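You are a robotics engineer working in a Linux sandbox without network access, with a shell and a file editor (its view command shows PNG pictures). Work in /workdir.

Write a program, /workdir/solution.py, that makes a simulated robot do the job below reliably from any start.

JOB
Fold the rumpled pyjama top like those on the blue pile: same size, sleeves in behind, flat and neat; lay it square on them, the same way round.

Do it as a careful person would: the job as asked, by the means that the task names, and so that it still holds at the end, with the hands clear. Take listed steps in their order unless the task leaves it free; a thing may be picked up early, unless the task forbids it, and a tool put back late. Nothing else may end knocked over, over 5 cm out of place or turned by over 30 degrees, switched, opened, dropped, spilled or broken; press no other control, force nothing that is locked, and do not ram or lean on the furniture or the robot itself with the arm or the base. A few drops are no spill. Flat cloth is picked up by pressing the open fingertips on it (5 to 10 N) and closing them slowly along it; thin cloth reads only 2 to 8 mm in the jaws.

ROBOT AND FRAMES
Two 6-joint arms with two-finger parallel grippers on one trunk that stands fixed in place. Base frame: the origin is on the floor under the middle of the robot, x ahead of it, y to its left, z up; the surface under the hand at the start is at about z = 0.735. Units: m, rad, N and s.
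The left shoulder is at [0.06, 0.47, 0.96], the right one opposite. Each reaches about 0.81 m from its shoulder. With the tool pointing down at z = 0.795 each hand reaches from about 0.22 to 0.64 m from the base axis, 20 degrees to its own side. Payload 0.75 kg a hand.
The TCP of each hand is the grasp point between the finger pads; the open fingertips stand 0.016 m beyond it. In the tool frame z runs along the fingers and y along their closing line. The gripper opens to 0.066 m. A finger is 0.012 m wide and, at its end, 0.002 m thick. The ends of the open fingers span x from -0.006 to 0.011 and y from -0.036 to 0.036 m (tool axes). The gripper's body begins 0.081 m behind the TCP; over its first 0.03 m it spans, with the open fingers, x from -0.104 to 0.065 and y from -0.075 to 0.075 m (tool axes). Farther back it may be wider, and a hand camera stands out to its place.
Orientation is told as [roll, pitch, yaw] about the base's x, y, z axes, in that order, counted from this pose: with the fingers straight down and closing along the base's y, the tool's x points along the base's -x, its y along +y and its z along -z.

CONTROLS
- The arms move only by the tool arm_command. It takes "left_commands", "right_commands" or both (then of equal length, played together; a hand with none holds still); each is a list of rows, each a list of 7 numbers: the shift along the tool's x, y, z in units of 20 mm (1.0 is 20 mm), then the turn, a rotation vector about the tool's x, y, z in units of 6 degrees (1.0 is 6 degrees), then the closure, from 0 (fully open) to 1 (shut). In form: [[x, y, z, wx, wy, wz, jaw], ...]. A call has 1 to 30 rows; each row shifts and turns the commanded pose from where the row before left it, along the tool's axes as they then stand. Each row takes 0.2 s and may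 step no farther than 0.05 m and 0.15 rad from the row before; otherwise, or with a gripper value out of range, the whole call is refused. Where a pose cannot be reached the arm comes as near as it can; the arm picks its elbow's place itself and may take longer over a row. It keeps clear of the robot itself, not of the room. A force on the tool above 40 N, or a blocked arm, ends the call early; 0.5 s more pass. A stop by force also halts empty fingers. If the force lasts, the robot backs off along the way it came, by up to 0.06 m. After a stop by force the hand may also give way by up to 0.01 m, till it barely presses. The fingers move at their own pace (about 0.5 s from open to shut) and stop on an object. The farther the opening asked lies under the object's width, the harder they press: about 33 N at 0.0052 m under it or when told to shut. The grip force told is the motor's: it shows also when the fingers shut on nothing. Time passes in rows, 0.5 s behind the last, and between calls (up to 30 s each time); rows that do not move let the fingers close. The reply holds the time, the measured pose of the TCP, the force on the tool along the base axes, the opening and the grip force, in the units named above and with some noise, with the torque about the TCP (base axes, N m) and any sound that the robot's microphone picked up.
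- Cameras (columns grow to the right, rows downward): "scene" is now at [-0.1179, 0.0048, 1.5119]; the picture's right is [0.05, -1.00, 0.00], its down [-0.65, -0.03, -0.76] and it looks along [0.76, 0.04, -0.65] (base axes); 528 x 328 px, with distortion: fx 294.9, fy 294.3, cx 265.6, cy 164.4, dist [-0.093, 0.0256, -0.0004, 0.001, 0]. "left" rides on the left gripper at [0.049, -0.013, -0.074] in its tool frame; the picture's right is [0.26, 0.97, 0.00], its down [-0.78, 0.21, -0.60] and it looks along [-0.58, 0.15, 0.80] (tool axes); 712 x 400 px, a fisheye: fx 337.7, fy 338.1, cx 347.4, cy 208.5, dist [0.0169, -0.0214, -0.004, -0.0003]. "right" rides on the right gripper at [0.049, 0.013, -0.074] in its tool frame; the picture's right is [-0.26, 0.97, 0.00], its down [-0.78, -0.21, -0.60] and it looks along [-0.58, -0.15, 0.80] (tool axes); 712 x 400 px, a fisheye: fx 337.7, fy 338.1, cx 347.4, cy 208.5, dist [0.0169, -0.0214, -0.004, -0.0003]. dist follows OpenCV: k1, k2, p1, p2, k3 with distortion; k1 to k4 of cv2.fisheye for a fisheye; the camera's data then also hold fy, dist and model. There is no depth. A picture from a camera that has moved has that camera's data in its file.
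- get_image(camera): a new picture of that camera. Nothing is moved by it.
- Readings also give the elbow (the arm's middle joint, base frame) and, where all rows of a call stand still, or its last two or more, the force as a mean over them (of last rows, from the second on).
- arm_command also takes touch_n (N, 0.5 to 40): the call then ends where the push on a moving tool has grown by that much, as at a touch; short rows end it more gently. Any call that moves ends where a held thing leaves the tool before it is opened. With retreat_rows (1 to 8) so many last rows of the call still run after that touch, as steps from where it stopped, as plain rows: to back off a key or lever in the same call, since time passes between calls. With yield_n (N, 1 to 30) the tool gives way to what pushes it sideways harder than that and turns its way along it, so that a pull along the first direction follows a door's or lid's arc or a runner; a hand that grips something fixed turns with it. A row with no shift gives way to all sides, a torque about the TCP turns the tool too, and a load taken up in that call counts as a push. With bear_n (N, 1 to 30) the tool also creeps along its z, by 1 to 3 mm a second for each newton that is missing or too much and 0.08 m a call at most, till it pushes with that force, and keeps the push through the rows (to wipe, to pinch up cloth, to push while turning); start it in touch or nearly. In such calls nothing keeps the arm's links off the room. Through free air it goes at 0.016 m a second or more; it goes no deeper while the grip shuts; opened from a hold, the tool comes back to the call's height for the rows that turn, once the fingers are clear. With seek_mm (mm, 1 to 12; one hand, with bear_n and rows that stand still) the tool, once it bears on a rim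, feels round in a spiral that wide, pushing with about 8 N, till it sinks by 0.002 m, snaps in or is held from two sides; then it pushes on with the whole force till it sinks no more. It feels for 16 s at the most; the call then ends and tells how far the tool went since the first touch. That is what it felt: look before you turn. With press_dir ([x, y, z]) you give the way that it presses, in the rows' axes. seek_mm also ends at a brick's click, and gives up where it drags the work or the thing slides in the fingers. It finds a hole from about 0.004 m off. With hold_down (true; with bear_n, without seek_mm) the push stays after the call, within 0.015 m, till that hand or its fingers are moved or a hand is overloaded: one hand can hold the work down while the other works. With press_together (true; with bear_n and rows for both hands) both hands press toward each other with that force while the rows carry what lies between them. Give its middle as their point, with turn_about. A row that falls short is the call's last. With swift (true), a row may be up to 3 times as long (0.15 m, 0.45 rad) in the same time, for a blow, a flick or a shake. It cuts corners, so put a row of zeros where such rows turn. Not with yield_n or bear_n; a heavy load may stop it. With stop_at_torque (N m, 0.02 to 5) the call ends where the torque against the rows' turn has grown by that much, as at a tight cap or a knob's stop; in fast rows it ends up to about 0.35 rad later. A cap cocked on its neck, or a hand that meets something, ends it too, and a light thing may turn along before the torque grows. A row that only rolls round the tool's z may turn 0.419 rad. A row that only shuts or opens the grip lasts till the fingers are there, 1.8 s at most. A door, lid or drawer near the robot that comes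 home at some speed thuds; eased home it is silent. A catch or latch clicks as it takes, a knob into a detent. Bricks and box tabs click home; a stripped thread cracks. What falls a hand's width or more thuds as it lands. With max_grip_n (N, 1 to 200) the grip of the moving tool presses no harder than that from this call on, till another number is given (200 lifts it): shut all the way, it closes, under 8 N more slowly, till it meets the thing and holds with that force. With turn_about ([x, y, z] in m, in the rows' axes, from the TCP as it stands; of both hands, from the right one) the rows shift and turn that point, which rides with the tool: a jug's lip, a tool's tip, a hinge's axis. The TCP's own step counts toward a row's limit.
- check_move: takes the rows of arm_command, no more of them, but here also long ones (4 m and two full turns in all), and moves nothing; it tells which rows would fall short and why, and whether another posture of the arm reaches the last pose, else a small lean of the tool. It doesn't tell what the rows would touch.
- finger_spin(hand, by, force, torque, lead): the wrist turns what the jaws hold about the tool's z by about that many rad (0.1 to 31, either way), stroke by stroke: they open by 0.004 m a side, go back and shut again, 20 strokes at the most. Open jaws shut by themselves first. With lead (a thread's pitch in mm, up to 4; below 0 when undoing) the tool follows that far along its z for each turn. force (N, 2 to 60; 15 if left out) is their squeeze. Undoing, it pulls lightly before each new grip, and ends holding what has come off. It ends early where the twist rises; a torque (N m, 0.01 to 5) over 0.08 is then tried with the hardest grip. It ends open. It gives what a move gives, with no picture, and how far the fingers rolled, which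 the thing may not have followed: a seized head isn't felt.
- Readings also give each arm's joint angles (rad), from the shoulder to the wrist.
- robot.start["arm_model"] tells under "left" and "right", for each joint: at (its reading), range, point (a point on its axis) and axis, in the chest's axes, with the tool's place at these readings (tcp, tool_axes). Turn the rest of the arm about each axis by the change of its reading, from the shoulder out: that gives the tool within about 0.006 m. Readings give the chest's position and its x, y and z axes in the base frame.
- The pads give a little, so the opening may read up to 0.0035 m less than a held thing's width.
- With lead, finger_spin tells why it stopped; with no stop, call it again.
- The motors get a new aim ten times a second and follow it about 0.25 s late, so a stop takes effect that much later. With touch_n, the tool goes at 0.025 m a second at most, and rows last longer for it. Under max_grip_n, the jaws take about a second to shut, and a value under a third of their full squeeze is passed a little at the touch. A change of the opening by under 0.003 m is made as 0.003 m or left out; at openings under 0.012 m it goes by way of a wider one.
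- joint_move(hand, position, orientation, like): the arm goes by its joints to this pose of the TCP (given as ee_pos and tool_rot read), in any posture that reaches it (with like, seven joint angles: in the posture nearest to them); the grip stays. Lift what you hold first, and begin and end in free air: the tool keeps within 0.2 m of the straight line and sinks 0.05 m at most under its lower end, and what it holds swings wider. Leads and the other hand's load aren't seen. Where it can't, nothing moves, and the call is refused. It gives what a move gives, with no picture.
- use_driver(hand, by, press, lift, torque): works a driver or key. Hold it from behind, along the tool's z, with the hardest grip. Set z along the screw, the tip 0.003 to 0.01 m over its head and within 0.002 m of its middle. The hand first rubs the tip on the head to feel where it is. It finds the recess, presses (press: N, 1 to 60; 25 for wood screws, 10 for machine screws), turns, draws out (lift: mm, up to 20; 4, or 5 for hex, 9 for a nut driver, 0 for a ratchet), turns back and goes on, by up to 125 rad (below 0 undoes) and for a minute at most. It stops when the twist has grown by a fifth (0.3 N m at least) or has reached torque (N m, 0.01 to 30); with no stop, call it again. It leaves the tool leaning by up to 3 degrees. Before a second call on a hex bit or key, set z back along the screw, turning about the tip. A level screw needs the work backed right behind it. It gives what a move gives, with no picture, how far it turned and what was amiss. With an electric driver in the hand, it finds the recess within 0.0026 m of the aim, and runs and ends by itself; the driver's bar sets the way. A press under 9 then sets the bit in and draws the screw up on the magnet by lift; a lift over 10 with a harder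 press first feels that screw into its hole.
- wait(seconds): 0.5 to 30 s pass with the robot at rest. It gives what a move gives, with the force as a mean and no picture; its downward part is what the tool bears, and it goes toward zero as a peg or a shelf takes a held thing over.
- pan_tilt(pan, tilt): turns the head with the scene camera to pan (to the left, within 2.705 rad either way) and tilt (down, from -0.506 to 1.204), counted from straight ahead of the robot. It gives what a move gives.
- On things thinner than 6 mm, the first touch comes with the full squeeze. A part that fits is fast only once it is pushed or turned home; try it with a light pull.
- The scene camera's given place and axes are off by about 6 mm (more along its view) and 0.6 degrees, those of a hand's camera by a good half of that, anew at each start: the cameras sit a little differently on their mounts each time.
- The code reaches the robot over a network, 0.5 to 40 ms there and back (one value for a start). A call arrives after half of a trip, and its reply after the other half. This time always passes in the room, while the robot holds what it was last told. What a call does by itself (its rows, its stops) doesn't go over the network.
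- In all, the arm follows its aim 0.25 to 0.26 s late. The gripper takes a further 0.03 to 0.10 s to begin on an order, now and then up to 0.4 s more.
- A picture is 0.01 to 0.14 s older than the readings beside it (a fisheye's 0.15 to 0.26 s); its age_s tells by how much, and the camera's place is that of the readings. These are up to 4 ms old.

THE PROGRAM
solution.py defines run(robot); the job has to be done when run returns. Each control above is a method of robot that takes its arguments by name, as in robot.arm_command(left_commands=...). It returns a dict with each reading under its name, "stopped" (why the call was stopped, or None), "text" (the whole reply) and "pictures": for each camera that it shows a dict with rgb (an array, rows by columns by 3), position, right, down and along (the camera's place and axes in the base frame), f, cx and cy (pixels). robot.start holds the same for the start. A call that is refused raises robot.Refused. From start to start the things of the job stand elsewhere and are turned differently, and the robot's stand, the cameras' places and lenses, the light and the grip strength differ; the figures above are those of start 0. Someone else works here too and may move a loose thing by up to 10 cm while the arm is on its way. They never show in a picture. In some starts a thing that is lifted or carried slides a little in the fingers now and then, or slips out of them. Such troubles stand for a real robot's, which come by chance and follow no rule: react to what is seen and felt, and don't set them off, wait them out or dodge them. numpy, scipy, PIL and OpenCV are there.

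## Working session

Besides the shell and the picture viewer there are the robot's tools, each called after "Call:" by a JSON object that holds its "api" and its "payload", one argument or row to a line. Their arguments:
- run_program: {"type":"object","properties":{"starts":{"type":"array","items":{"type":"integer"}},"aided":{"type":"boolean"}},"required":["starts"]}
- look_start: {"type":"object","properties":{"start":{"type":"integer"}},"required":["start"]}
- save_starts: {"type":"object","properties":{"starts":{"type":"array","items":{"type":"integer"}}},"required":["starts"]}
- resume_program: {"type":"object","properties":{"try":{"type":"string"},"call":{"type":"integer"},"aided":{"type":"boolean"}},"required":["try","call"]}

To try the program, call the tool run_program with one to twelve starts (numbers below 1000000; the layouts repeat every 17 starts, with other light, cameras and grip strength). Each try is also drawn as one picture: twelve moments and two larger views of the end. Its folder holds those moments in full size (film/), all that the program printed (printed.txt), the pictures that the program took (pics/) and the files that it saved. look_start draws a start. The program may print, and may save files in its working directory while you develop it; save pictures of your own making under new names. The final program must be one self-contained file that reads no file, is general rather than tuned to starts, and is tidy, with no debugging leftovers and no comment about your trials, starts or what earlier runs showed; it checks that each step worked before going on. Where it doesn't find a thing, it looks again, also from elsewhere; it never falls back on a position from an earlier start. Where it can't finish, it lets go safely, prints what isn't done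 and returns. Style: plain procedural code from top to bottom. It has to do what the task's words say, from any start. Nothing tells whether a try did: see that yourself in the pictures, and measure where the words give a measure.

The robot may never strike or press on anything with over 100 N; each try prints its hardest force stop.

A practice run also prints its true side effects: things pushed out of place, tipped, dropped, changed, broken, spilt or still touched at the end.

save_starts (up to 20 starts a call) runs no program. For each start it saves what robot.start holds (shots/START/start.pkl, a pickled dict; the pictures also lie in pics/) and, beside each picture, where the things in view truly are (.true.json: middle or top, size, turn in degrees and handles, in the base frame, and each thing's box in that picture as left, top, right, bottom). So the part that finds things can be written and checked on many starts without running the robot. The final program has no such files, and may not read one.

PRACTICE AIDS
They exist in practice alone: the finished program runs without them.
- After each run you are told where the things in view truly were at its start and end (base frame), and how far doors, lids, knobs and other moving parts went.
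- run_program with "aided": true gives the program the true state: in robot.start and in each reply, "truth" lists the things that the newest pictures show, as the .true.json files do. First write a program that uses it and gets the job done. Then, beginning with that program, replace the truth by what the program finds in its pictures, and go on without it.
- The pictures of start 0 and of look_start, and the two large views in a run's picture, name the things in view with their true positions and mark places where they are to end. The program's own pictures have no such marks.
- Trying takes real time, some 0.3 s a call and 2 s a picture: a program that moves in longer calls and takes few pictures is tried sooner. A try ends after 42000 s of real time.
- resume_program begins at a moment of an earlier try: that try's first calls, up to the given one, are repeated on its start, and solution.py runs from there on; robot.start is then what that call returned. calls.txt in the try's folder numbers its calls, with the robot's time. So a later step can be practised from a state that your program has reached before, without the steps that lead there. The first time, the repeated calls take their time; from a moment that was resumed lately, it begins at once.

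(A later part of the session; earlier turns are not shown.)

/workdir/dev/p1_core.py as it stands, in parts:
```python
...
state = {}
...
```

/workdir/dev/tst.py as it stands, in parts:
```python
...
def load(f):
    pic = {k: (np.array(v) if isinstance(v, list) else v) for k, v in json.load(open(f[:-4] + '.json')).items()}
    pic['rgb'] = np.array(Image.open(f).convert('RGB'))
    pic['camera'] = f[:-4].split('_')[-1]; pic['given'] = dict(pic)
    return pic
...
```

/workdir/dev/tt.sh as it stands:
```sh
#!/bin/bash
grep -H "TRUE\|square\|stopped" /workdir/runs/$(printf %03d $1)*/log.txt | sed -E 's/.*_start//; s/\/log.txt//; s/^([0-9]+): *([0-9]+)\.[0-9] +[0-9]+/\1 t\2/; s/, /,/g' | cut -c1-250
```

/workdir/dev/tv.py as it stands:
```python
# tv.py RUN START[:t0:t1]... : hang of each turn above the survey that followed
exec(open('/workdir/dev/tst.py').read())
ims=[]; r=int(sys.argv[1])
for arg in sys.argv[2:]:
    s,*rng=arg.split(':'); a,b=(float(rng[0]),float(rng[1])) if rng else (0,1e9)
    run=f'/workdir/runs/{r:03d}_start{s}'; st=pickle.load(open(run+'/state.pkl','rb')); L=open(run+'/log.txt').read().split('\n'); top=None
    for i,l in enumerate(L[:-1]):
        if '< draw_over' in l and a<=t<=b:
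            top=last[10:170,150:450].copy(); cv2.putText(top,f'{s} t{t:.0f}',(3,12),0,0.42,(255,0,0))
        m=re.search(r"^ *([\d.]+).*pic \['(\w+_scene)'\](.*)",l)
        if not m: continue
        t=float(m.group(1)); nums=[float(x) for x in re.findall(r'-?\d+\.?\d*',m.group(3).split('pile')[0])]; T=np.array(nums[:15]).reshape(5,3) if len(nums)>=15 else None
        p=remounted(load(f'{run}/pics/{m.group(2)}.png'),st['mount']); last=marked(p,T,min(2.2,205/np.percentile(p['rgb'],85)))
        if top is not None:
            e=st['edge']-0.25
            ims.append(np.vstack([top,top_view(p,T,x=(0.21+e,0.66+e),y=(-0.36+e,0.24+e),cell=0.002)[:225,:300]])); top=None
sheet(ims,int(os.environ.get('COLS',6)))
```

View /workdir/pics/a.png

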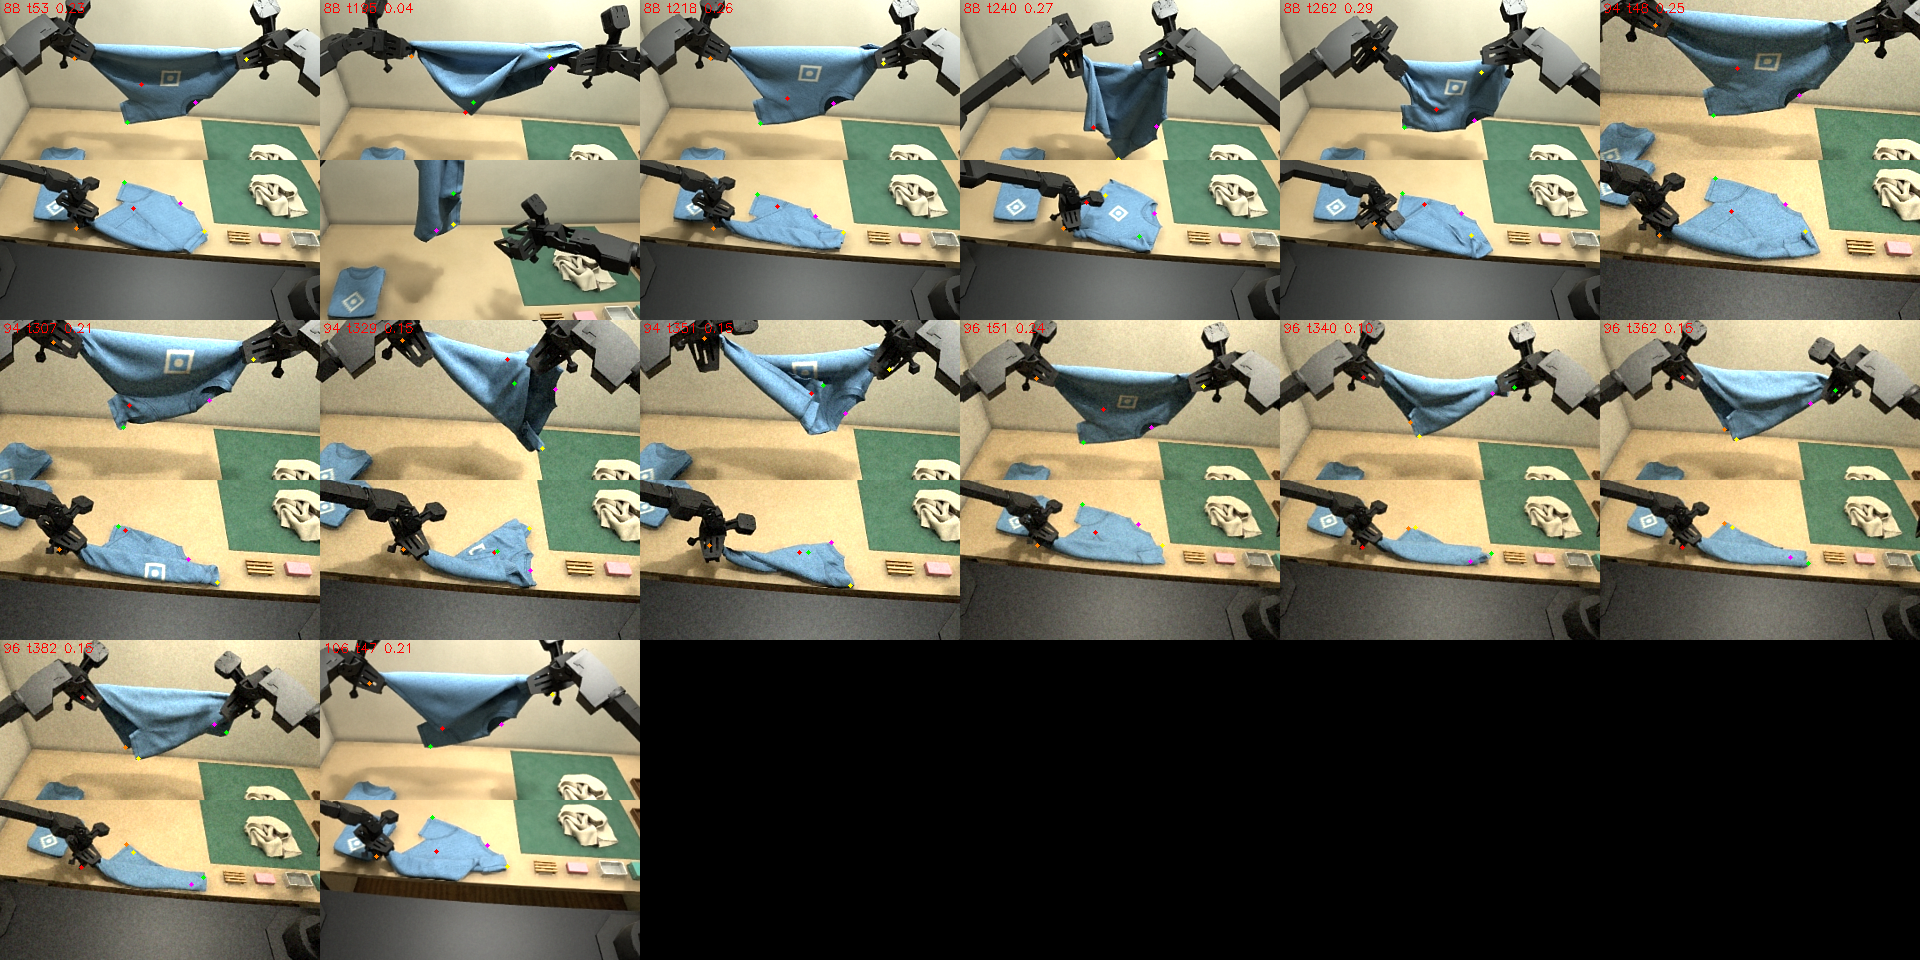

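```bash
cd /workdir/dev; ./tt.sh 47; cat fv.py; python3 fv.py 47 86 94 96 106; cp /workdir/pics/a.png /workdir/pics/b.png; python3 tv.py 47 109
```

```text
106 t206 TRUE wiped centre [-5,1,13] top 56 corners [[-98,96,7],[-93,-99,14],[90,-83,4],[102,80,6]] neck [93,-5,10] hem [91,36,9] [87,-32,24] 0.25
106 t220 square [-0.006  0.004] 0.0 [[18,25,20,6,8,13,12],[7,7,5,5,6,7,7],[0,0,1,-1,-2,-1,0],[-1,8,7,4,-1,-2,-4]]
106 t225 TRUE laid centre [-5,1,13] top 38 corners [[-98,96,7],[-93,-99,14],[89,-84,3],[102,81,6]] neck [94,-6,7] hem [91,36,9] [88,-32,18] 0.25
106 t232   #145 3  r[0.438 0.098 0.809] e[ 9. -3.  9.] F[-6. -7.  1.] w19.6 q4=0.0 !! stopped in row 2 (right hand): the held thing left the tool; the commanded pose is now the measured one
109 t68   #51 4  r[ 0.566 -0.016  0.757] e[4. 3. 5.] F[3. 2. 2.] w42.8 q4=0.3 !! stopped in row 4 (right hand): the force on the tool passed its limit at 40 N (the readings are from after the stop); the commanded pose is now the measured one
109 t214 TRUE laid centre [-114,-389,-8] top 77 corners [[-221,-328,-36],[-169,-294,-38],[-92,-484,-12],[-30,-374,-19]] neck [-101,-389,48] hem [-210,-324,-40] [-121,-313,-37] 0.18
86 t205 TRUE wiped centre [-20,-2,16] top 44 corners [[-108,-97,14],[-105,90,18],[75,84,14],[78,-83,6]] neck [83,-6,16] hem [66,40,16] [72,-16,9] 0.24
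86 t220 square [-0.003  0.01 ] 0.0 [[10,8,3,4,2,-2,0],[-4,-2,-1,0,1,1,2],[-10,-12,-12,-9,-10,-9,-10],[5,5,3,0,-3,-3,-4]]
86 t225 TRUE laid centre [-20,-2,15] top 39 corners [[-108,-97,14],[-105,90,18],[75,84,13],[78,-83,6]] neck [84,-6,14] hem [66,40,16] [72,-16,9] 0.24
88 t280 TRUE laid centre [-10,-390,-7] top 71 corners [[-100,-413,-33],[-54,-327,-21],[63,-476,-34],[80,-370,-39]] neck [43,-429,-38] hem [72,-442,-30] [9,-340,15] 0.17
94 t205 TRUE wiped centre [-11,-5,15] top 43 corners [[-102,70,7],[-97,-80,27],[79,89,10],[93,-79,12]] neck [85,-19,16] hem [75,24,6] [88,-14,12] 0.23
94 t219 square [ 0.002 -0.001] 0.0 [[27,1,4,9,14,12,0],[-2,-3,-2,-3,-3,-3,-2],[-2,-2,-2,-2,-1,0,-1],[-1,5,1,-1,-2,-3,-4]]
94 t225 TRUE laid centre [-11,-5,15] top 42 corners [[-102,70,7],[-97,-80,27],[79,89,10],[94,-80,11]] neck [94,-16,13] hem [75,23,6] [88,-13,12] 0.23
96 t209 TRUE wiped centre [-11,-2,13] top 42 corners [[-97,-96,17],[-97,90,13],[90,76,4],[96,-82,12]] neck [93,-5,18] hem [75,22,7] [94,-15,9] 0.25
96 t223 square [-0.005  0.011] 0.0 [[18,18,8,12,11,9,8],[2,2,3,3,4,6,4],[-3,-2,-1,-2,1,0,-2],[5,5,3,-1,-4,-3,-5]]
96 t228 TRUE laid centre [-11,-2,13] top 38 corners [[-97,-96,17],[-97,90,13],[90,76,4],[96,-82,12]] neck [94,-5,19] hem [75,22,7] [94,-15,9] 0.25
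# fv.py RUN START... : stacking stage: packet survey, grips, hang, laid, result (scene + hand)
exec(open('/workdir/dev/tst.py').read())
ims=[]; r=int(sys.argv[1])
def br(im): return np.clip(im*min(2.4,205/np.percentile(im,85)),0,255).astype(np.uint8)
for s in sys.argv[2:]:
    run=f'/workdir/runs/{r:03d}_start{s}'; st=pickle.load(open(run+'/state.pkl','rb')); L=open(run+'/log.txt').read().split('\n'); P=[]; strip=pk=None
    for i,l in enumerate(L):
        m=re.search(r"^ *([\d.]+).*pic \['(\w+)'\]",l)
        if m: P.append((i,m.group(2),float(m.group(1))))
    def ld(n): return remounted(load(f'{run}/pics/{n}.png'),st['mount']) if 'scene' in n else load(f'{run}/pics/{n}.png')
    e=st['edge']-0.25
    for i,l in enumerate(L):
        before=[p for p in P if p[0]<i and 'scene' in p[1]]
        if ' widths ' in l: strip=before[-1]
        if '< find_packet' in l: pk=before[-1]
        if re.search(r'\d square ',l):
            hand=[p for p in P if p[0]>i][0]
            a=top_view(ld(strip[1]),x=(0.26+e,0.54+e),y=(-0.30+e,0.21+e),cell=0.00125).transpose(1,0,2)[::-1]
            b=top_view(ld(pk[1]),z=0.748,x=(0.28+e,0.586+e),y=(-0.27,-0.01),cell=0.00075)
            c=top_view(ld(before[-1][1]),z=0.787,x=(0.245+e,0.551+e),y=(-0.03,0.24),cell=0.00075)
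            d=br(ld(hand[1])['rgb'])[:,130:560]
            row=np.hstack([x[:400] for x in (a,b,c,d)]).copy(); cv2.putText(row,f'{s} t{hand[2]:.0f}',(3,12),0,0.45,(255,0,0)); ims.append(row)
sheet(ims,1)
(1600, 1362, 3)
(385, 1800, 3)
```

View /workdir/pics/b.png

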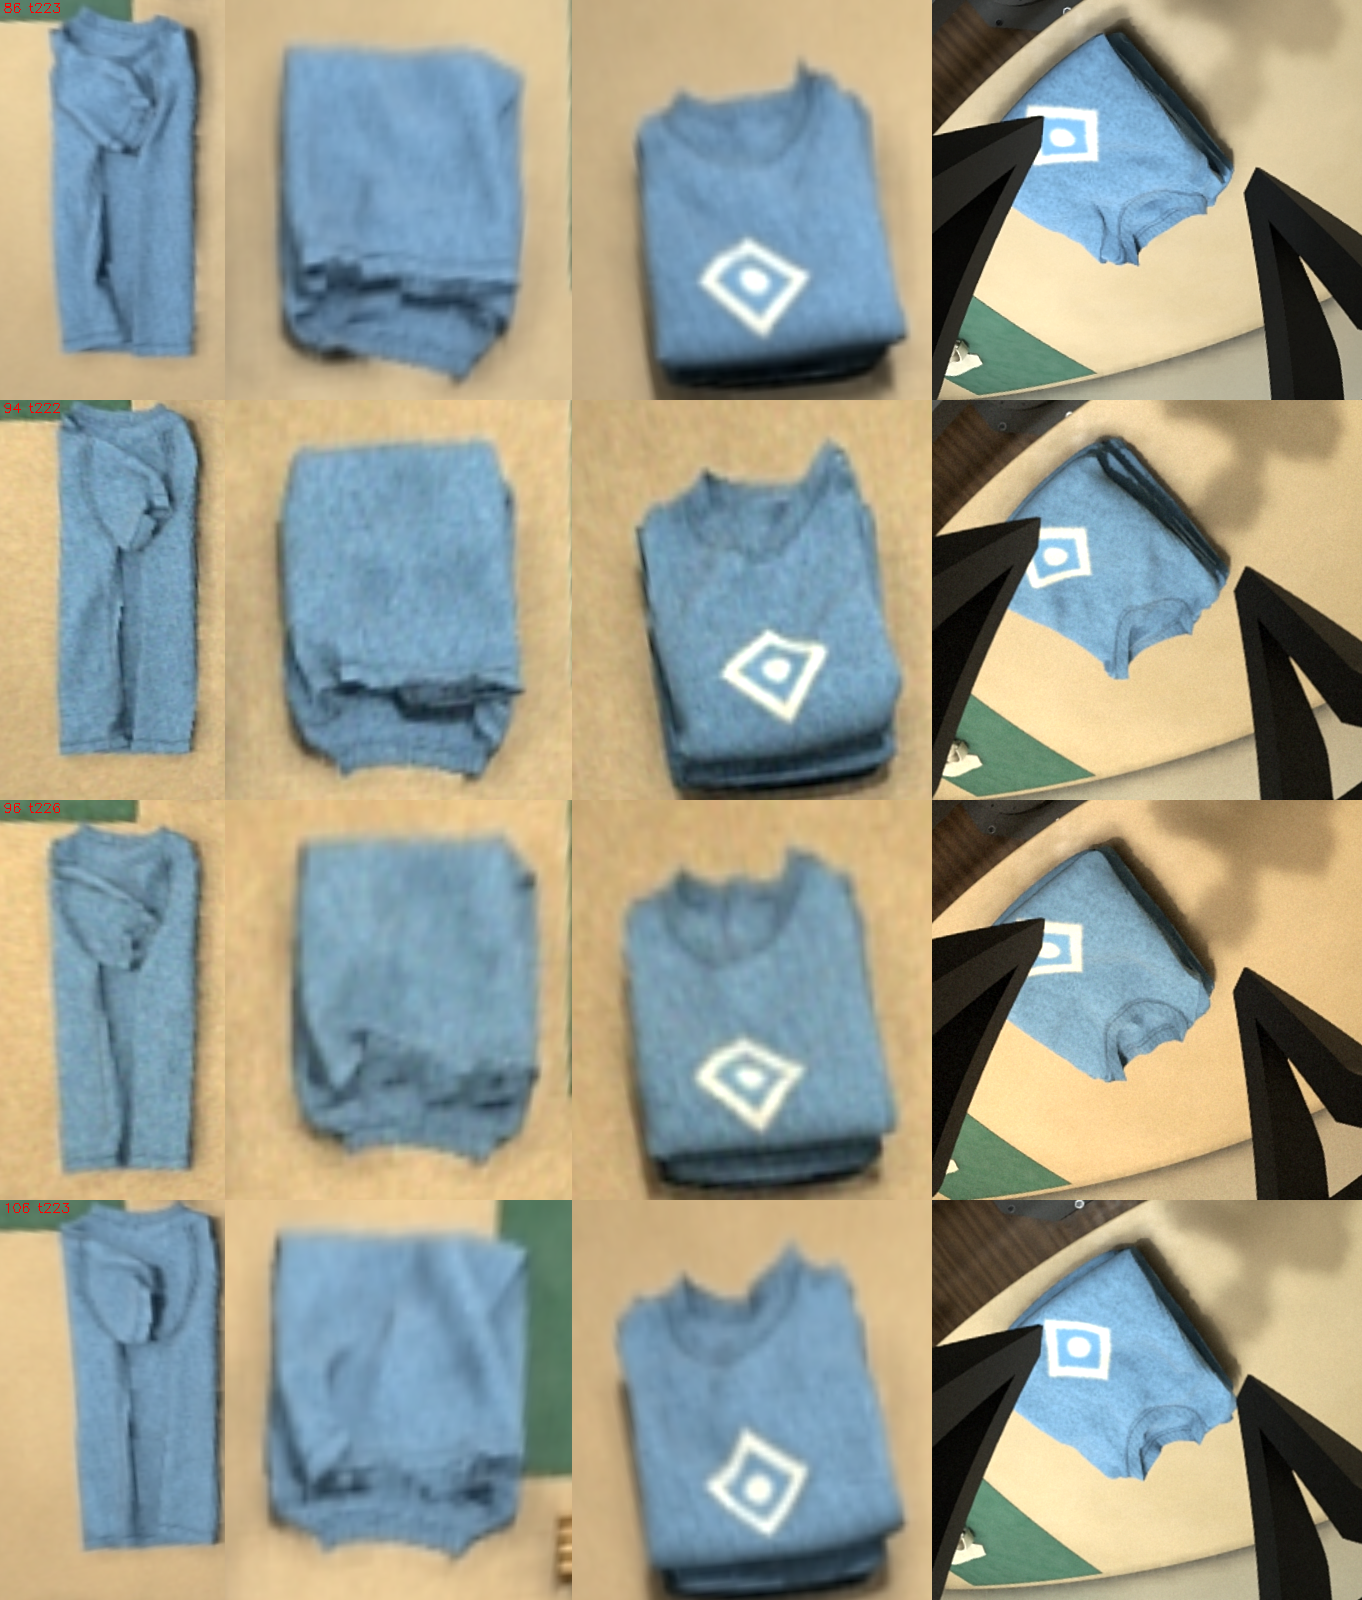

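View /workdir/pics/a.png

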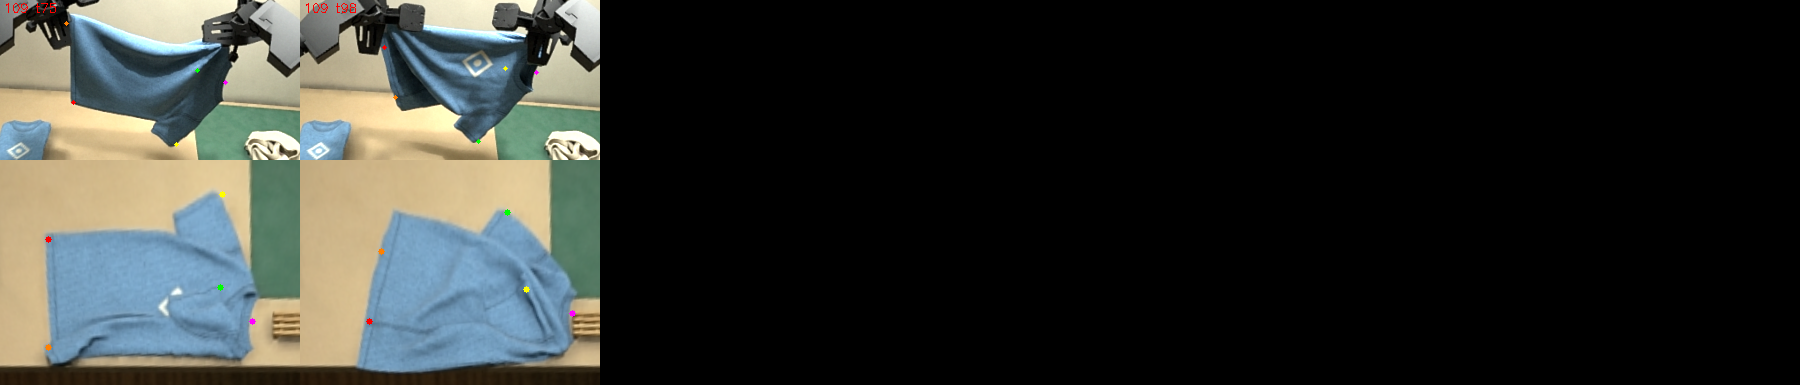

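```bash
cd /workdir/dev; for r in 44 45; do ./tt.sh $r | grep -E "TRUE" | cut -c1-170; done; grep -n -E "^ *(8[5-9]|9[0-9])\." /workdir/runs/047_start109/log.txt | cut -c1-260; python3 - <<'E'
import pickle
st=pickle.load(open('/workdir/runs/045_start'+__import__('os').listdir('/workdir/runs')[0].split('start')[1]+'/state.pkl','rb')) if 0 else None
import glob
for f in sorted(glob.glob('/workdir/runs/045*/state.pkl'))[:3]:
    st=pickle.load(open(f,'rb')); print(f, st.get('truth')); print(st.get('true_pile'))
E
```

```text
69 t234 TRUE laid centre [-26,-6,11] top 31 corners [[-123,80,3],[-117,-96,18],[77,-92,5],[78,92,1]] neck [78,2,14] hem [76,41,7] [78,-29,10] 0.27
69 t247 TRUE end centre [-25,-5,11] top 33 corners [[-123,82,3],[-116,-95,10],[76,-92,5],[78,92,1]] neck [78,3,14] hem [76,42,8] [77,-31,10] 0.26
72 t310 TRUE laid centre [6,-233,-30] top -4 corners [[-97,-153,-33],[-85,-320,-24],[93,-324,-32],[111,-153,-34]] neck [-102,-229,-40] hem [-73,-174,-27] [-87,-241,-39] 0
72 t326 TRUE end centre [196,-498,-30] top -4 corners [[68,-471,-33],[153,-616,-24],[255,-380,-34],[314,-541,-32]] neck [98,-542,-40] hem [100,-480,-27] [116,-546,-39] 0.
74 t230 TRUE laid centre [25,-5,16] top 73 corners [[-55,78,17],[-43,-95,21],[127,-81,-3],[132,57,-5]] neck [95,-27,1] hem [74,29,7] [66,-27,9] 0.23
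74 t242 TRUE end centre [27,-1,14] top 62 corners [[-55,79,18],[-38,-95,16],[127,-78,-3],[133,59,-10]] neck [98,-26,1] hem [76,33,7] [66,-25,10] 0.24
76 t226 TRUE laid centre [-17,-11,15] top 40 corners [[-112,-76,21],[-106,74,17],[65,-105,15],[86,71,17]] neck [85,-13,1] hem [77,28,10] [77,-47,13] 0.24
76 t238 TRUE end centre [-17,-11,14] top 40 corners [[-110,-75,23],[-106,74,17],[65,-106,13],[87,68,25]] neck [85,-13,1] hem [77,29,9] [77,-46,9] 0.25
78 t239 TRUE laid centre [-28,-3,13] top 40 corners [[-124,-76,26],[-114,88,12],[61,-97,11],[81,82,1]] neck [82,-5,1] hem [76,31,10] [59,-22,11] 0.25
78 t251 TRUE end centre [-24,5,12] top 43 corners [[-116,89,13],[-106,-80,29],[68,-90,9],[80,98,19]] neck [87,14,1] hem [76,43,11] [63,-13,9] 0.26
79 t238 TRUE laid centre [-35,-6,12] top 33 corners [[-129,77,6],[-124,-100,13],[62,78,12],[82,-83,13]] neck [74,-7,4] hem [45,17,14] [53,-11,13] 0.26
79 t250 TRUE end centre [-35,-1,12] top 35 corners [[-128,81,5],[-124,-94,19],[65,83,13],[81,-75,18]] neck [76,-2,5] hem [47,17,12] [54,-9,11] 0.26
70 t285 TRUE laid centre [201,-336,-24] top 27 corners [[64,-204,2],[183,-179,-35],[296,-536,-22],[323,-504,-1]] neck [268,-386,-40] hem [113,-363,-40] [121,-207,-40] 0.3
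70 t288 TRUE end centre [201,-336,-24] top 27 corners [[64,-204,2],[183,-179,-35],[296,-536,-22],[323,-504,-1]] neck [268,-386,-40] hem [113,-363,-40] [121,-207,-40] 0.32
75 t273 TRUE laid centre [-214,-412,-34] top -11 corners [[-306,-593,-33],[-286,-177,-38],[-157,-183,-39],[-123,-584,-39]] neck [-226,-606,-40] hem [-224,-191,-35] [-214,
75 t273 TRUE end centre [-214,-412,-34] top -11 corners [[-306,-593,-33],[-286,-177,-38],[-157,-183,-39],[-123,-584,-39]] neck [-226,-606,-40] hem [-224,-191,-35] [-214,-
81 t348 TRUE wiped centre [-16,5,13] top 54 corners [[-110,-81,13],[-110,93,10],[81,-79,14],[92,84,2]] neck [75,-6,27] hem [88,37,12] [81,-5,11] 0.24
81 t368 TRUE laid centre [-16,5,13] top 45 corners [[-110,-81,13],[-110,93,10],[83,-76,3],[92,84,2]] neck [85,-7,15] hem [88,37,12] [81,-5,10] 0.24
81 t381 TRUE end centre [196,222,12] top 33 corners [[68,228,12],[179,96,17],[229,351,2],[325,215,13]] neck [283,281,11] hem [255,315,11] [276,273,9] 0.25
82 t222 TRUE wiped centre [-12,0,14] top 44 corners [[-104,-81,11],[-93,94,9],[100,-81,5],[112,62,14]] neck [77,-3,12] hem [85,32,20] [87,-16,8] 0.26
82 t242 TRUE laid centre [-12,0,14] top 44 corners [[-104,-81,11],[-93,94,9],[100,-81,5],[112,62,14]] neck [77,-3,12] hem [85,32,20] [87,-16,8] 0.26
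82 t255 TRUE end centre [-11,3,13] top 43 corners [[-102,-79,14],[-93,97,7],[101,-82,4],[114,62,12]] neck [81,3,11] hem [88,34,21] [87,-15,8] 0.27
83 t244 TRUE wiped centre [-12,-6,17] top 44 corners [[-97,82,17],[-86,-98,19],[83,-82,7],[87,79,7]] neck [96,-14,1] hem [53,13,10] [75,-20,8] 0.24
83 t264 TRUE laid centre [-12,-7,16] top 44 corners [[-96,81,17],[-86,-97,19],[87,79,7],[109,-54,29]] neck [96,-14,1] hem [53,13,9] [75,-20,8] 0.24
83 t277 TRUE end centre [212,192,14] top 46 corners [[102,153,27],[187,309,10],[292,87,24],[340,215,3]] neck [302,128,1] hem [279,174,7] [279,137,9] 0.24
84 t209 TRUE wiped centre [-7,-6,16] top 52 corners [[-95,-95,11],[-88,88,14],[95,-86,6],[103,69,22]] neck [78,5,20] hem [92,30,20] [86,-29,13] 0.25
84 t228 TRUE laid centre [-7,-6,16] top 41 corners [[-95,-96,11],[-89,88,14],[95,-86,6],[105,71,19]] neck [90,-2,7] hem [93,32,15] [86,-30,13] 0.25
84 t241 TRUE end centre [-5,-3,14] top 39 corners [[-96,-91,14],[-87,92,14],[96,-86,6],[109,74,14]] neck [90,0,6] hem [94,33,12] [87,-28,12] 0.25
78:  85.2   843   #58 12  l[0.239 0.503 1.034] e[-1.  3.  4.] F[ 3. -1. -7.] w63.6 q4=0.0 r[ 0.24  -0.501  1.012] e[  0.  -1. -18.] F[ 4.  1. -6.] w64.3 q4=0.0
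79:  85.2   843   #59 pic ['071_scene'] [[0.544, 0.185, 0.737], [0.328, 0.186, 0.743], [0.447, -0.158, 0.742], [0.633, -0.163, 0.738]] [0.38, -0.223, 0.737] 0.72 pile (0.552, 0.409, 0.766, 7.0) (0.564, 0.418, 0.745, 4.0)
80:  85.2   844 pile {'score': np.float32(1.2339033), 'centre': array([0.54 , 0.408]), 'angle': np.float64(0.044060247160766064)}
81:  85.2   844 fine {'score': np.float32(1.2339033), 'centre': array([0.553, 0.414]), 'angle': np.float64(0.09322651342731014), 'size': array([0.205, 0.167])}
82:  85.2   844 fit 0.81 [ 0.399 -0.226] -91 [1.004 0.978] hem-1:1.0 hem1:0.9 nec-1:0.5 nec1:1.0 sho-1:1.0 sho1:1.0 sid-1:0.9 sid1:1.0 sle1:0.9 lane [-0.22   0.309] mount [ 0.002 -0.002 -0.     0.001  0.001 -0.   ]
83:  85.2   844 beside [0.072 0.22 ] -0.015999999999999973
84:  90.0   847   #60 17  l[0.495 0.161 0.791] e[-2.  3. -5.] F[ 4. -2.  3.] w51.6 q4=0.0 r[ 0.479 -0.188  0.789] e[-8. -3. -7.] F[-3. -2.  3.] w51.3 q4=0.0
85:  90.0   848   #61 pic ['073_left'] [[0.544, 0.185, 0.737], [0.328, 0.186, 0.743], [0.447, -0.158, 0.742], [0.633, -0.163, 0.738]] [0.38, -0.223, 0.737] 0.72
86:  90.0   848 < find_again (<pic>, {pic:<pic>, mask:<(380, 581)>, print:<(380, 581)>, hidden:<(380, 581)>, z:0.738}, [0.497 0.16 ]) -> [-0.007  0.009]
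87:  90.0   849   #62 pic ['074_right'] [[0.544, 0.185, 0.737], [0.328, 0.186, 0.743], [0.447, -0.158, 0.742], [0.633, -0.163, 0.738]] [0.38, -0.223, 0.737] 0.72
88:  90.0   849 < find_again (<pic>, {pic:<pic>, mask:<(380, 581)>, print:<(380, 581)>, hidden:<(380, 581)>, z:0.738}, [ 0.487 -0.188]) -> [-0.003 -0.001]
89:  91.3   856   #63 3  l[0.486 0.167 0.755] e[-2. -2.  2.] F[ 3. -2.  7.] w51.7 q4=0.0 r[ 0.485 -0.184  0.756] e[4. 4. 3.] F[1. 2. 3.] w51.3 q4=0.0
90:  94.3   904   #64 11  l[0.487 0.164 0.753] e[-0. -4.  0.] F[-1.  0. 11.] w3.7 q4=0.0 r[ 0.488 -0.184  0.752] e[ 7.  4. -1.] F[-10.  -7.  12.] w3.9 q4=0.0
91:  94.3   904 < pinch ({left:{spot:[0.487 0.167], yaw:-1.596, lean:[-0.  0.], out:[ 1.    -0.025], dip:0.000, opening:0.050, cost:0.000, offset:[-0.007  0.009]}, right:{spo -> True
92:  97.9   951   #65 15  l[0.531 0.16  1.208] e[ 6. -4. -6.] F[-12.  13. -12.] w1.9 q4=-0.7 r[ 0.533 -0.196  1.201] e[  9.   4. -13.] F[-6. -6. -7.] w3.7 q4=-0.7
93:  97.9   952   #66 pic ['080_scene'] [[0.549, 0.156, 1.136], [0.538, 0.131, 0.984], [0.497, -0.128, 0.866], [0.597, -0.176, 1.066]] [0.548, -0.246, 1.091] 0.23 pile
/workdir/runs/045_start70/state.pkl {'name': 'rumpled pyjama top', 'centre': [0.457, 0.044, 0.753], 'corners': [[0.44, -0.177, 0.755], [0.479, -0.163, 0.776], [0.52, 0.188, 0.742], [0.404, 0.226, 0.779]], 'top_z': 0.804, 'own_corners': [[0.367, 0.064, 0.737], [0.452, 0.195, 0.737], [0.461, 0.175, 0.736], [0.472, -0.168, 0.767]], 'lies_open': 0.32, 'neck': [0.49, -0.033, 0.737]}
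[{'name': 'folded pyjama top', 'centre': [0.451, 0.435, 0.766], 'size': [0.189, 0.229, 0.021], 'yaw': -120.0, 'tilt': 0, 'foot_top_z': [0.756, 0.777]}, {'name': 'folded pyjama top', 'centre': [0.459, 0.438, 0.745], 'size': [0.189, 0.229, 0.021], 'yaw': -123.0, 'tilt': 0, 'foot_top_z': [0.733, 0.757]}]
/workdir/runs/045_start75/state.pkl {'name': 'rumpled pyjama top', 'centre': [0.39, -0.026, 0.743], 'corners': [[0.29, 0.199, 0.739], [0.321, -0.217, 0.744], [0.501, -0.186, 0.738], [0.419, 0.208, 0.738]], 'top_z': 0.766, 'own_corners': [[0.353, 0.192, 0.742], [0.366, 0.167, 0.756], [0.383, -0.134, 0.757], [0.455, -0.144, 0.742]], 'lies_open': 0.49, 'neck': [0.402, -0.22, 0.737]}
[{'name': 'folded pyjama top', 'centre': [0.552, 0.409, 0.766], 'size': [0.189, 0.229, 0.021], 'yaw': -83.0, 'tilt': 0, 'foot_top_z': [0.756, 0.777]}, {'name': 'folded pyjama top', 'centre': [0.564, 0.418, 0.745], 'size': [0.189, 0.229, 0.021], 'yaw': -86.0, 'tilt': 0, 'foot_top_z': [0.733, 0.757]}]
/workdir/runs/045_start81/state.pkl {'name': 'rumpled pyjama top', 'centre': [0.589, 0.299, 0.789], 'corners': [[0.462, 0.314, 0.789], [0.563, 0.174, 0.794], [0.717, 0.283, 0.79], [0.631, 0.425, 0.779]], 'top_z': 0.81, 'own_corners': [[0.654, 0.387, 0.788], [0.672, 0.344, 0.786], [0.568, 0.356, 0.785], [0.637, 0.261, 0.794]], 'lies_open': 0.25, 'neck': [0.68, 0.352, 0.788]}
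[{'name': 'folded pyjama top', 'centre': [0.378, 0.091, 0.766], 'size': [0.189, 0.229, 0.021], 'yaw': -94.0, 'tilt': 0, 'foot_top_z': [0.756, 0.777]}, {'name': 'folded pyjama top', 'centre': [0.388, 0.091, 0.745], 'size': [0.189, 0.229, 0.021], 'yaw': -96.0, 'tilt': 0, 'foot_top_z': [0.733, 0.757]}]
```

```bash
cd /workdir/dev; cat air.py; python3 air.py 47; cat hh.py
```

```text
# air.py RUN : what each holder has when hanging
exec(open('/workdir/dev/tst.py').read())
names=['hemA','hemB','slvA','slvB','nape']
for run in sorted(glob.glob(f'/workdir/runs/{int(sys.argv[1]):03d}_start*')):
    pos={}; w={}; out=[]; last=None
    for l in open(run+'/log.txt'):
        if ' fit ' in l and len(sys.argv)<3: break
        for m in re.finditer(r' ([lr])\[([^\]]*)\] e\[[^\]]*\] F\[[^\]]*\] w(-?[\d.]+)',l):
            pos[m.group(1)]=np.array([float(x) for x in m.group(2).split()]); w[m.group(1)]=float(m.group(3))
        m=re.search(r"pic \['(\w+_scene)'\](.*)",l)
        if m and pos:
            nums=[float(x) for x in re.findall(r'-?\d+\.?\d*',m.group(2))]
            if len(nums)<15: continue
            T=np.array(nums[:15]).reshape(5,3); s=''
            for h in pos:
                if 0.6<w[h]<30:
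                    d=np.linalg.norm(T-pos[h],axis=1); s+=f' {h}:{names[d.argmin()]}{d.min()*1000:.0f}(w{w[h]:.0f})'
            if s:
                o=np.argsort(T[:,2])[:2]; top=max(p[2] for h,p in pos.items() if 0.6<w[h]<30)
                s+=' low '+' '.join(f'{names[k]}{(top-T[k,2])*1000:.0f}' for k in o)
                out.append(m.group(1)[:3]+s)
        m=re.search(r'< (take_lowest|sleeve_hand).*-> (.*)',l)
        if m: out.append('=>'+m.group(2))
    print(run.split('/')[-1],' | '.join(out))
047_start106 013 l:hemB102(w6) low slvB285 hemA178 | =>0.248 | 028 r:slvB43(w2) low hemB460 slvA392 | =>0.432 | 041 l:hemB22(w2) r:slvB36(w2) low slvA251 nape150 | 043 l:hemB23(w2) r:slvB37(w2) low slvA266 hemA163 | 049 l:hemB21(w2) low hemA65 nape65
047_start109 013 l:hemA59(w10) low slvB243 nape106 | =>0.229 | 029 r:slvB17(w1) low hemB454 slvA428 | =>0.447 | 044 l:hemB17(w2) r:slvB17(w1) low slvA303 nape204 | 046 l:hemB19(w2) r:slvB20(w1) low slvA315 nape210 | 052 l:hemB35(w2) low nape66 slvA63
047_start86 013 l:hemA85(w9) low slvB279 nape137 | =>0.263 | 029 r:slvB24(w4) low hemB459 slvA424 | =>0.432 | 042 l:hemB26(w2) r:slvB22(w4) low slvA305 nape205 | 044 l:hemB24(w2) r:slvB21(w4) low slvA312 nape205 | 050 l:hemB31(w2) low nape65 slvA61
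047_start88 013 l:hemB88(w8) low slvB289 hemA203 | =>0.283 | 031 r:slvB9(w3) low hemB458 slvA413 | =>0.426 | 046 l:hemB33(w3) r:slvB9(w3) low slvA297 nape188 | 048 l:hemB40(w3) r:slvB10(w3) low slvA307 nape193 | 054 l:hemB31(w3) low nape66 slvA65
047_start94 013 l:hemA119(w8) low slvB279 nape164 | =>0.258 | 028 r:slvB23(w2) low hemB458 slvA430 | =>0.427 | 041 l:hemB24(w2) r:slvB25(w2) low slvA306 nape214 | 043 l:hemB21(w2) r:slvB26(w2) low slvA312 nape215 | 049 l:hemB29(w2) low slvA67 nape66
047_start96 013 l:hemA88(w9) low slvB287 nape150 | =>0.259 | 030 r:slvB31(w2) low hemB460 slvA432 | =>0.420 | 045 l:hemB26(w2) r:slvB28(w2) low slvA300 nape210 | 047 l:hemB21(w2) r:slvB23(w2) low slvA298 nape204 | 053 l:hemB21(w2) low slvA64 nape63
import re,sys,glob,numpy as np
np.set_printoptions(precision=3,suppress=True)
for r in sys.argv[1:]:
  for run in sorted(glob.glob(f'/workdir/runs/{int(r):03d}_start*')):
    L=open(run+'/log.txt').read().split('\n'); pend=None
    for i,l in enumerate(L):
        m=re.search(r"#\d+ \d+ +l\[(.*?)\].* r\[(.*?)\]",l)
        if m: H=np.array([[float(x) for x in g.split()] for g in m.groups()])
        m=re.search(r"^ *([\d.]+).*pic \['(\w+_scene)'\](.*)",l)
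        if m:
            nums=[float(x) for x in re.findall(r'-?\d+\.?\d*',m.group(3).split('pile')[0])]
            if len(nums)>=15 and 'H' in dir(): T=np.array(nums[:15]).reshape(5,3); HH=H.copy(); t=m.group(1)
        if (('< draw_over' in l) or (int(r)<39 and '< turn_over' in l and 'True' in l[-8:])) and HH[0,2]>1.1:
            c=T[2+T[2:4,2].argmin()]; h=T[T[:2,2].argmin()]
            pend=f'{run[-11:]} t{t} cuff drop {HH[:,2].mean()-0.008-c[2]:.3f} dx {c[0]-HH[:,0].mean():.3f} hem drop {HH[:,2].mean()-0.008-h[2]:.3f} dx {h[0]-HH[:,0].mean():.3f}'
        elif pend and ' fit ' in l:
            print(pend, '->', l.split()[3], re.search(r'sle1:\S+',l).group(0) if 'sle1' in l else '', 'cuff x', T[2:4,0].max()); pend=None
```

```bash
cd /workdir/dev; python3 air.py 47 all | sed 's/ | =>/ =>/g' | awk -F' \\| ' '{print substr($1,1,13); for(i=2;i<=NF;i++){ if (substr($i,1,3)+0>85) print "   ",$i}}' | cut -c1-110
```

```text
047_start106 
    089 l:hemB23(w3) r:slvA37(w3) low nape34 slvB31
    091 l:hemB23(w3) r:slvA37(w3) low nape34 slvB31
    107 l:hemB34(w4) r:hemA51(w6) low nape144 slvB141
    110 l:hemB38(w4) r:hemA48(w6) low nape43 slvB40
    112 l:hemB37(w4) r:hemA47(w6) low nape41 slvB38
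    140 l:hemA45(w7) r:hemB14(w9) low slvB20 hemB5
    144 l:hemA48(w7) r:hemB22(w7) low slvA51 slvB41
    148 l:hemA49(w7) r:hemB21(w7) low slvA80 slvB43
    151 l:hemA48(w7) r:hemB27(w7) low slvA37 slvB19
    190 l:slvB57(w6) low hemA266 hemB260 =>0.240
    207 r:hemB35(w3) low nape316 slvB285 =>0.309
    220 l:nape23(w2) low hemA385 hemB385 =>0.344
    235 r:hemA44(w3) low nape315 slvB296 =>0.334
047_start109 
    104 l:hemB116(w4) low nape183 slvB165 =>0.170
    118 r:hemA39(w2) low nape405 slvA384 =>0.415
    131 l:nape20(w4) r:hemA86(w2) low slvA139 hemB107
    138 l:nape25(w4) low hemA359 hemB331 =>0.382
    152 l:nape17(w4) r:hemA46(w2) low hemB150 slvA148
    158 r:hemA40(w2) low nape410 slvA378 =>0.420
    170 l:nape18(w3) r:hemA54(w2) low slvA175 hemB168
047_start86 0
    090 l:hemB14(w3) r:slvA13(w3) low nape31 slvB28
    091 l:hemB13(w3) r:slvA13(w3) low nape31 slvB28
    107 l:hemB48(w6) r:hemA40(w3) low nape146 slvB143
    110 l:slvB46(w6) r:hemA31(w3) low nape40 slvB38
    112 l:slvB45(w6) r:hemA34(w3) low nape40 slvB38
    140 l:hemA49(w6) r:hemB47(w8) low slvB17 hemA16
    144 l:hemA47(w5) r:hemB48(w8) low slvB63 slvA53
    148 l:hemA47(w5) r:hemB53(w8) low slvA90 slvB85
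    151 l:hemA43(w5) r:hemB51(w8) low slvA38 hemA13
    190 r:slvB42(w8) low hemB196 hemA185 =>0.187
    203 l:hemB73(w1) low slvB382 nape342 =>0.353
    217 r:slvB33(w2) low hemB359 hemA268 =>0.351
    232 l:hemB15(w2) low slvB457 nape377 =>0.427
    245 l:hemB10(w2) r:slvB32(w3) low slvA263 nape207
    247 l:hemB7(w2) r:slvB32(w3) low slvA277 nape219
    252 l:hemB12(w2) low slvA64 nape63
    258 l:hemB3(w2) r:nape110(w3) low slvB357 hemA209
047_start88 0
    093 l:hemB40(w3) r:slvA10(w3) low nape33 hemA27
    094 l:hemB40(w3) r:slvA10(w3) low nape33 hemA27
    126 l:hemB76(w4) low nape299 slvB247 =>0.304
    141 r:slvB18(w2) low hemB408 hemA285 =>0.376
    153 l:hemB28(w2) r:slvB47(w2) low slvA188 hemA180
    159 l:hemB32(w2) low slvB459 nape391 =>0.449
    172 l:hemB31(w2) r:slvB19(w3) low slvA245 hemA163
    174 l:hemB38(w2) r:slvB21(w3) low slvA263 hemA180
    179 l:hemB27(w2) low nape66 slvA65
    186 l:hemB41(w2) r:slvA16(w3) low slvB458 hemA261
    191 l:hemB29(w2) low slvB64 nape64
    197 l:hemB36(w2) r:slvB93(w4) low slvA285 hemA223
    202 l:hemB29(w2) low nape63 hemA59
    203 l:hemB29(w2) low nape63 hemA59
047_start94 0
    089 l:hemB18(w4) r:slvA16(w4) low nape29 hemA27
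    090 l:hemB18(w4) r:slvA16(w4) low nape29 hemA27
    106 l:hemB48(w4) r:hemA44(w3) low nape146 slvB142
    109 l:slvB39(w4) r:hemA48(w3) low nape41 slvB38
    110 l:slvB39(w4) r:hemA47(w3) low nape41 slvB38
    138 l:hemA56(w8) r:slvB26(w9) low slvB18 nape18
    142 l:hemA55(w7) r:slvB35(w8) low slvA53 slvB33
    146 l:hemA55(w7) r:slvB39(w8) low slvA77 slvB40
    149 l:hemA54(w7) r:slvB35(w8) low slvA33 slvB31
    188 r:slvB36(w14) low hemB173 slvB13 =>0.167
    203 l:hemB29(w1) low slvB424 nape358 =>0.397
    216 l:hemB28(w1) r:slvB48(w2) low slvA213 hemA177
    218 l:hemB29(w1) r:slvB58(w2) low slvA237 hemA189
    223 l:hemB26(w1) low slvB70 slvA70
    229 l:hemB30(w1) r:nape102(w3) low slvB269 slvA127
    234 l:hemB27(w1) low nape70 slvA63
    240 l:hemB30(w1) r:slvB43(w4) low nape164 hemA125
    245 l:hemB26(w1) low slvB70 nape61
    246 l:hemB26(w1) low slvB70 nape61
047_start96 0
    093 l:hemB26(w3) r:slvA29(w3) low nape34 hemA29
    095 l:hemB26(w3) r:slvA30(w3) low nape33 slvB30
    111 l:hemB41(w3) r:hemA49(w5) low nape144 slvB141
    114 l:slvB40(w3) r:hemA45(w5) low nape40 slvB38
    115 l:slvB40(w3) r:hemA45(w5) low nape40 slvB38
    142 l:hemA52(w7) r:hemB33(w8) low slvB20 nape18
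    146 l:hemA53(w7) r:hemB38(w8) low slvA57 slvB44
    150 l:hemA54(w6) r:hemB38(w8) low slvA83 slvB54
    153 l:hemA54(w7) r:hemB40(w8) low slvA34 slvB27
    192 r:slvB30(w14) low hemA173 slvB19 =>0.168
    205 l:hemA34(w2) low slvA343 nape275 =>0.310
    221 r:slvA60(w3) low hemA380 hemB259 =>0.357
    234 l:hemA35(w2) low slvA413 nape356 =>0.373
    245 l:hemA30(w2) r:slvA38(w3) low slvB200 hemB175
    247 l:hemA27(w2) r:slvA34(w3) low slvB212 hemB181
    252 l:hemA26(w2) low slvB68 nape67
    258 l:hemA25(w2) r:slvA38(w4) low slvB219 hemB196
    263 l:hemA26(w2) low nape66 hemB65
    269 l:hemA25(w2) r:nape95(w4) low slvB215 hemB198
    274 l:hemA26(w2) low slvB66 slvA66
    275 l:hemA26(w2) low slvB66 slvA66
```

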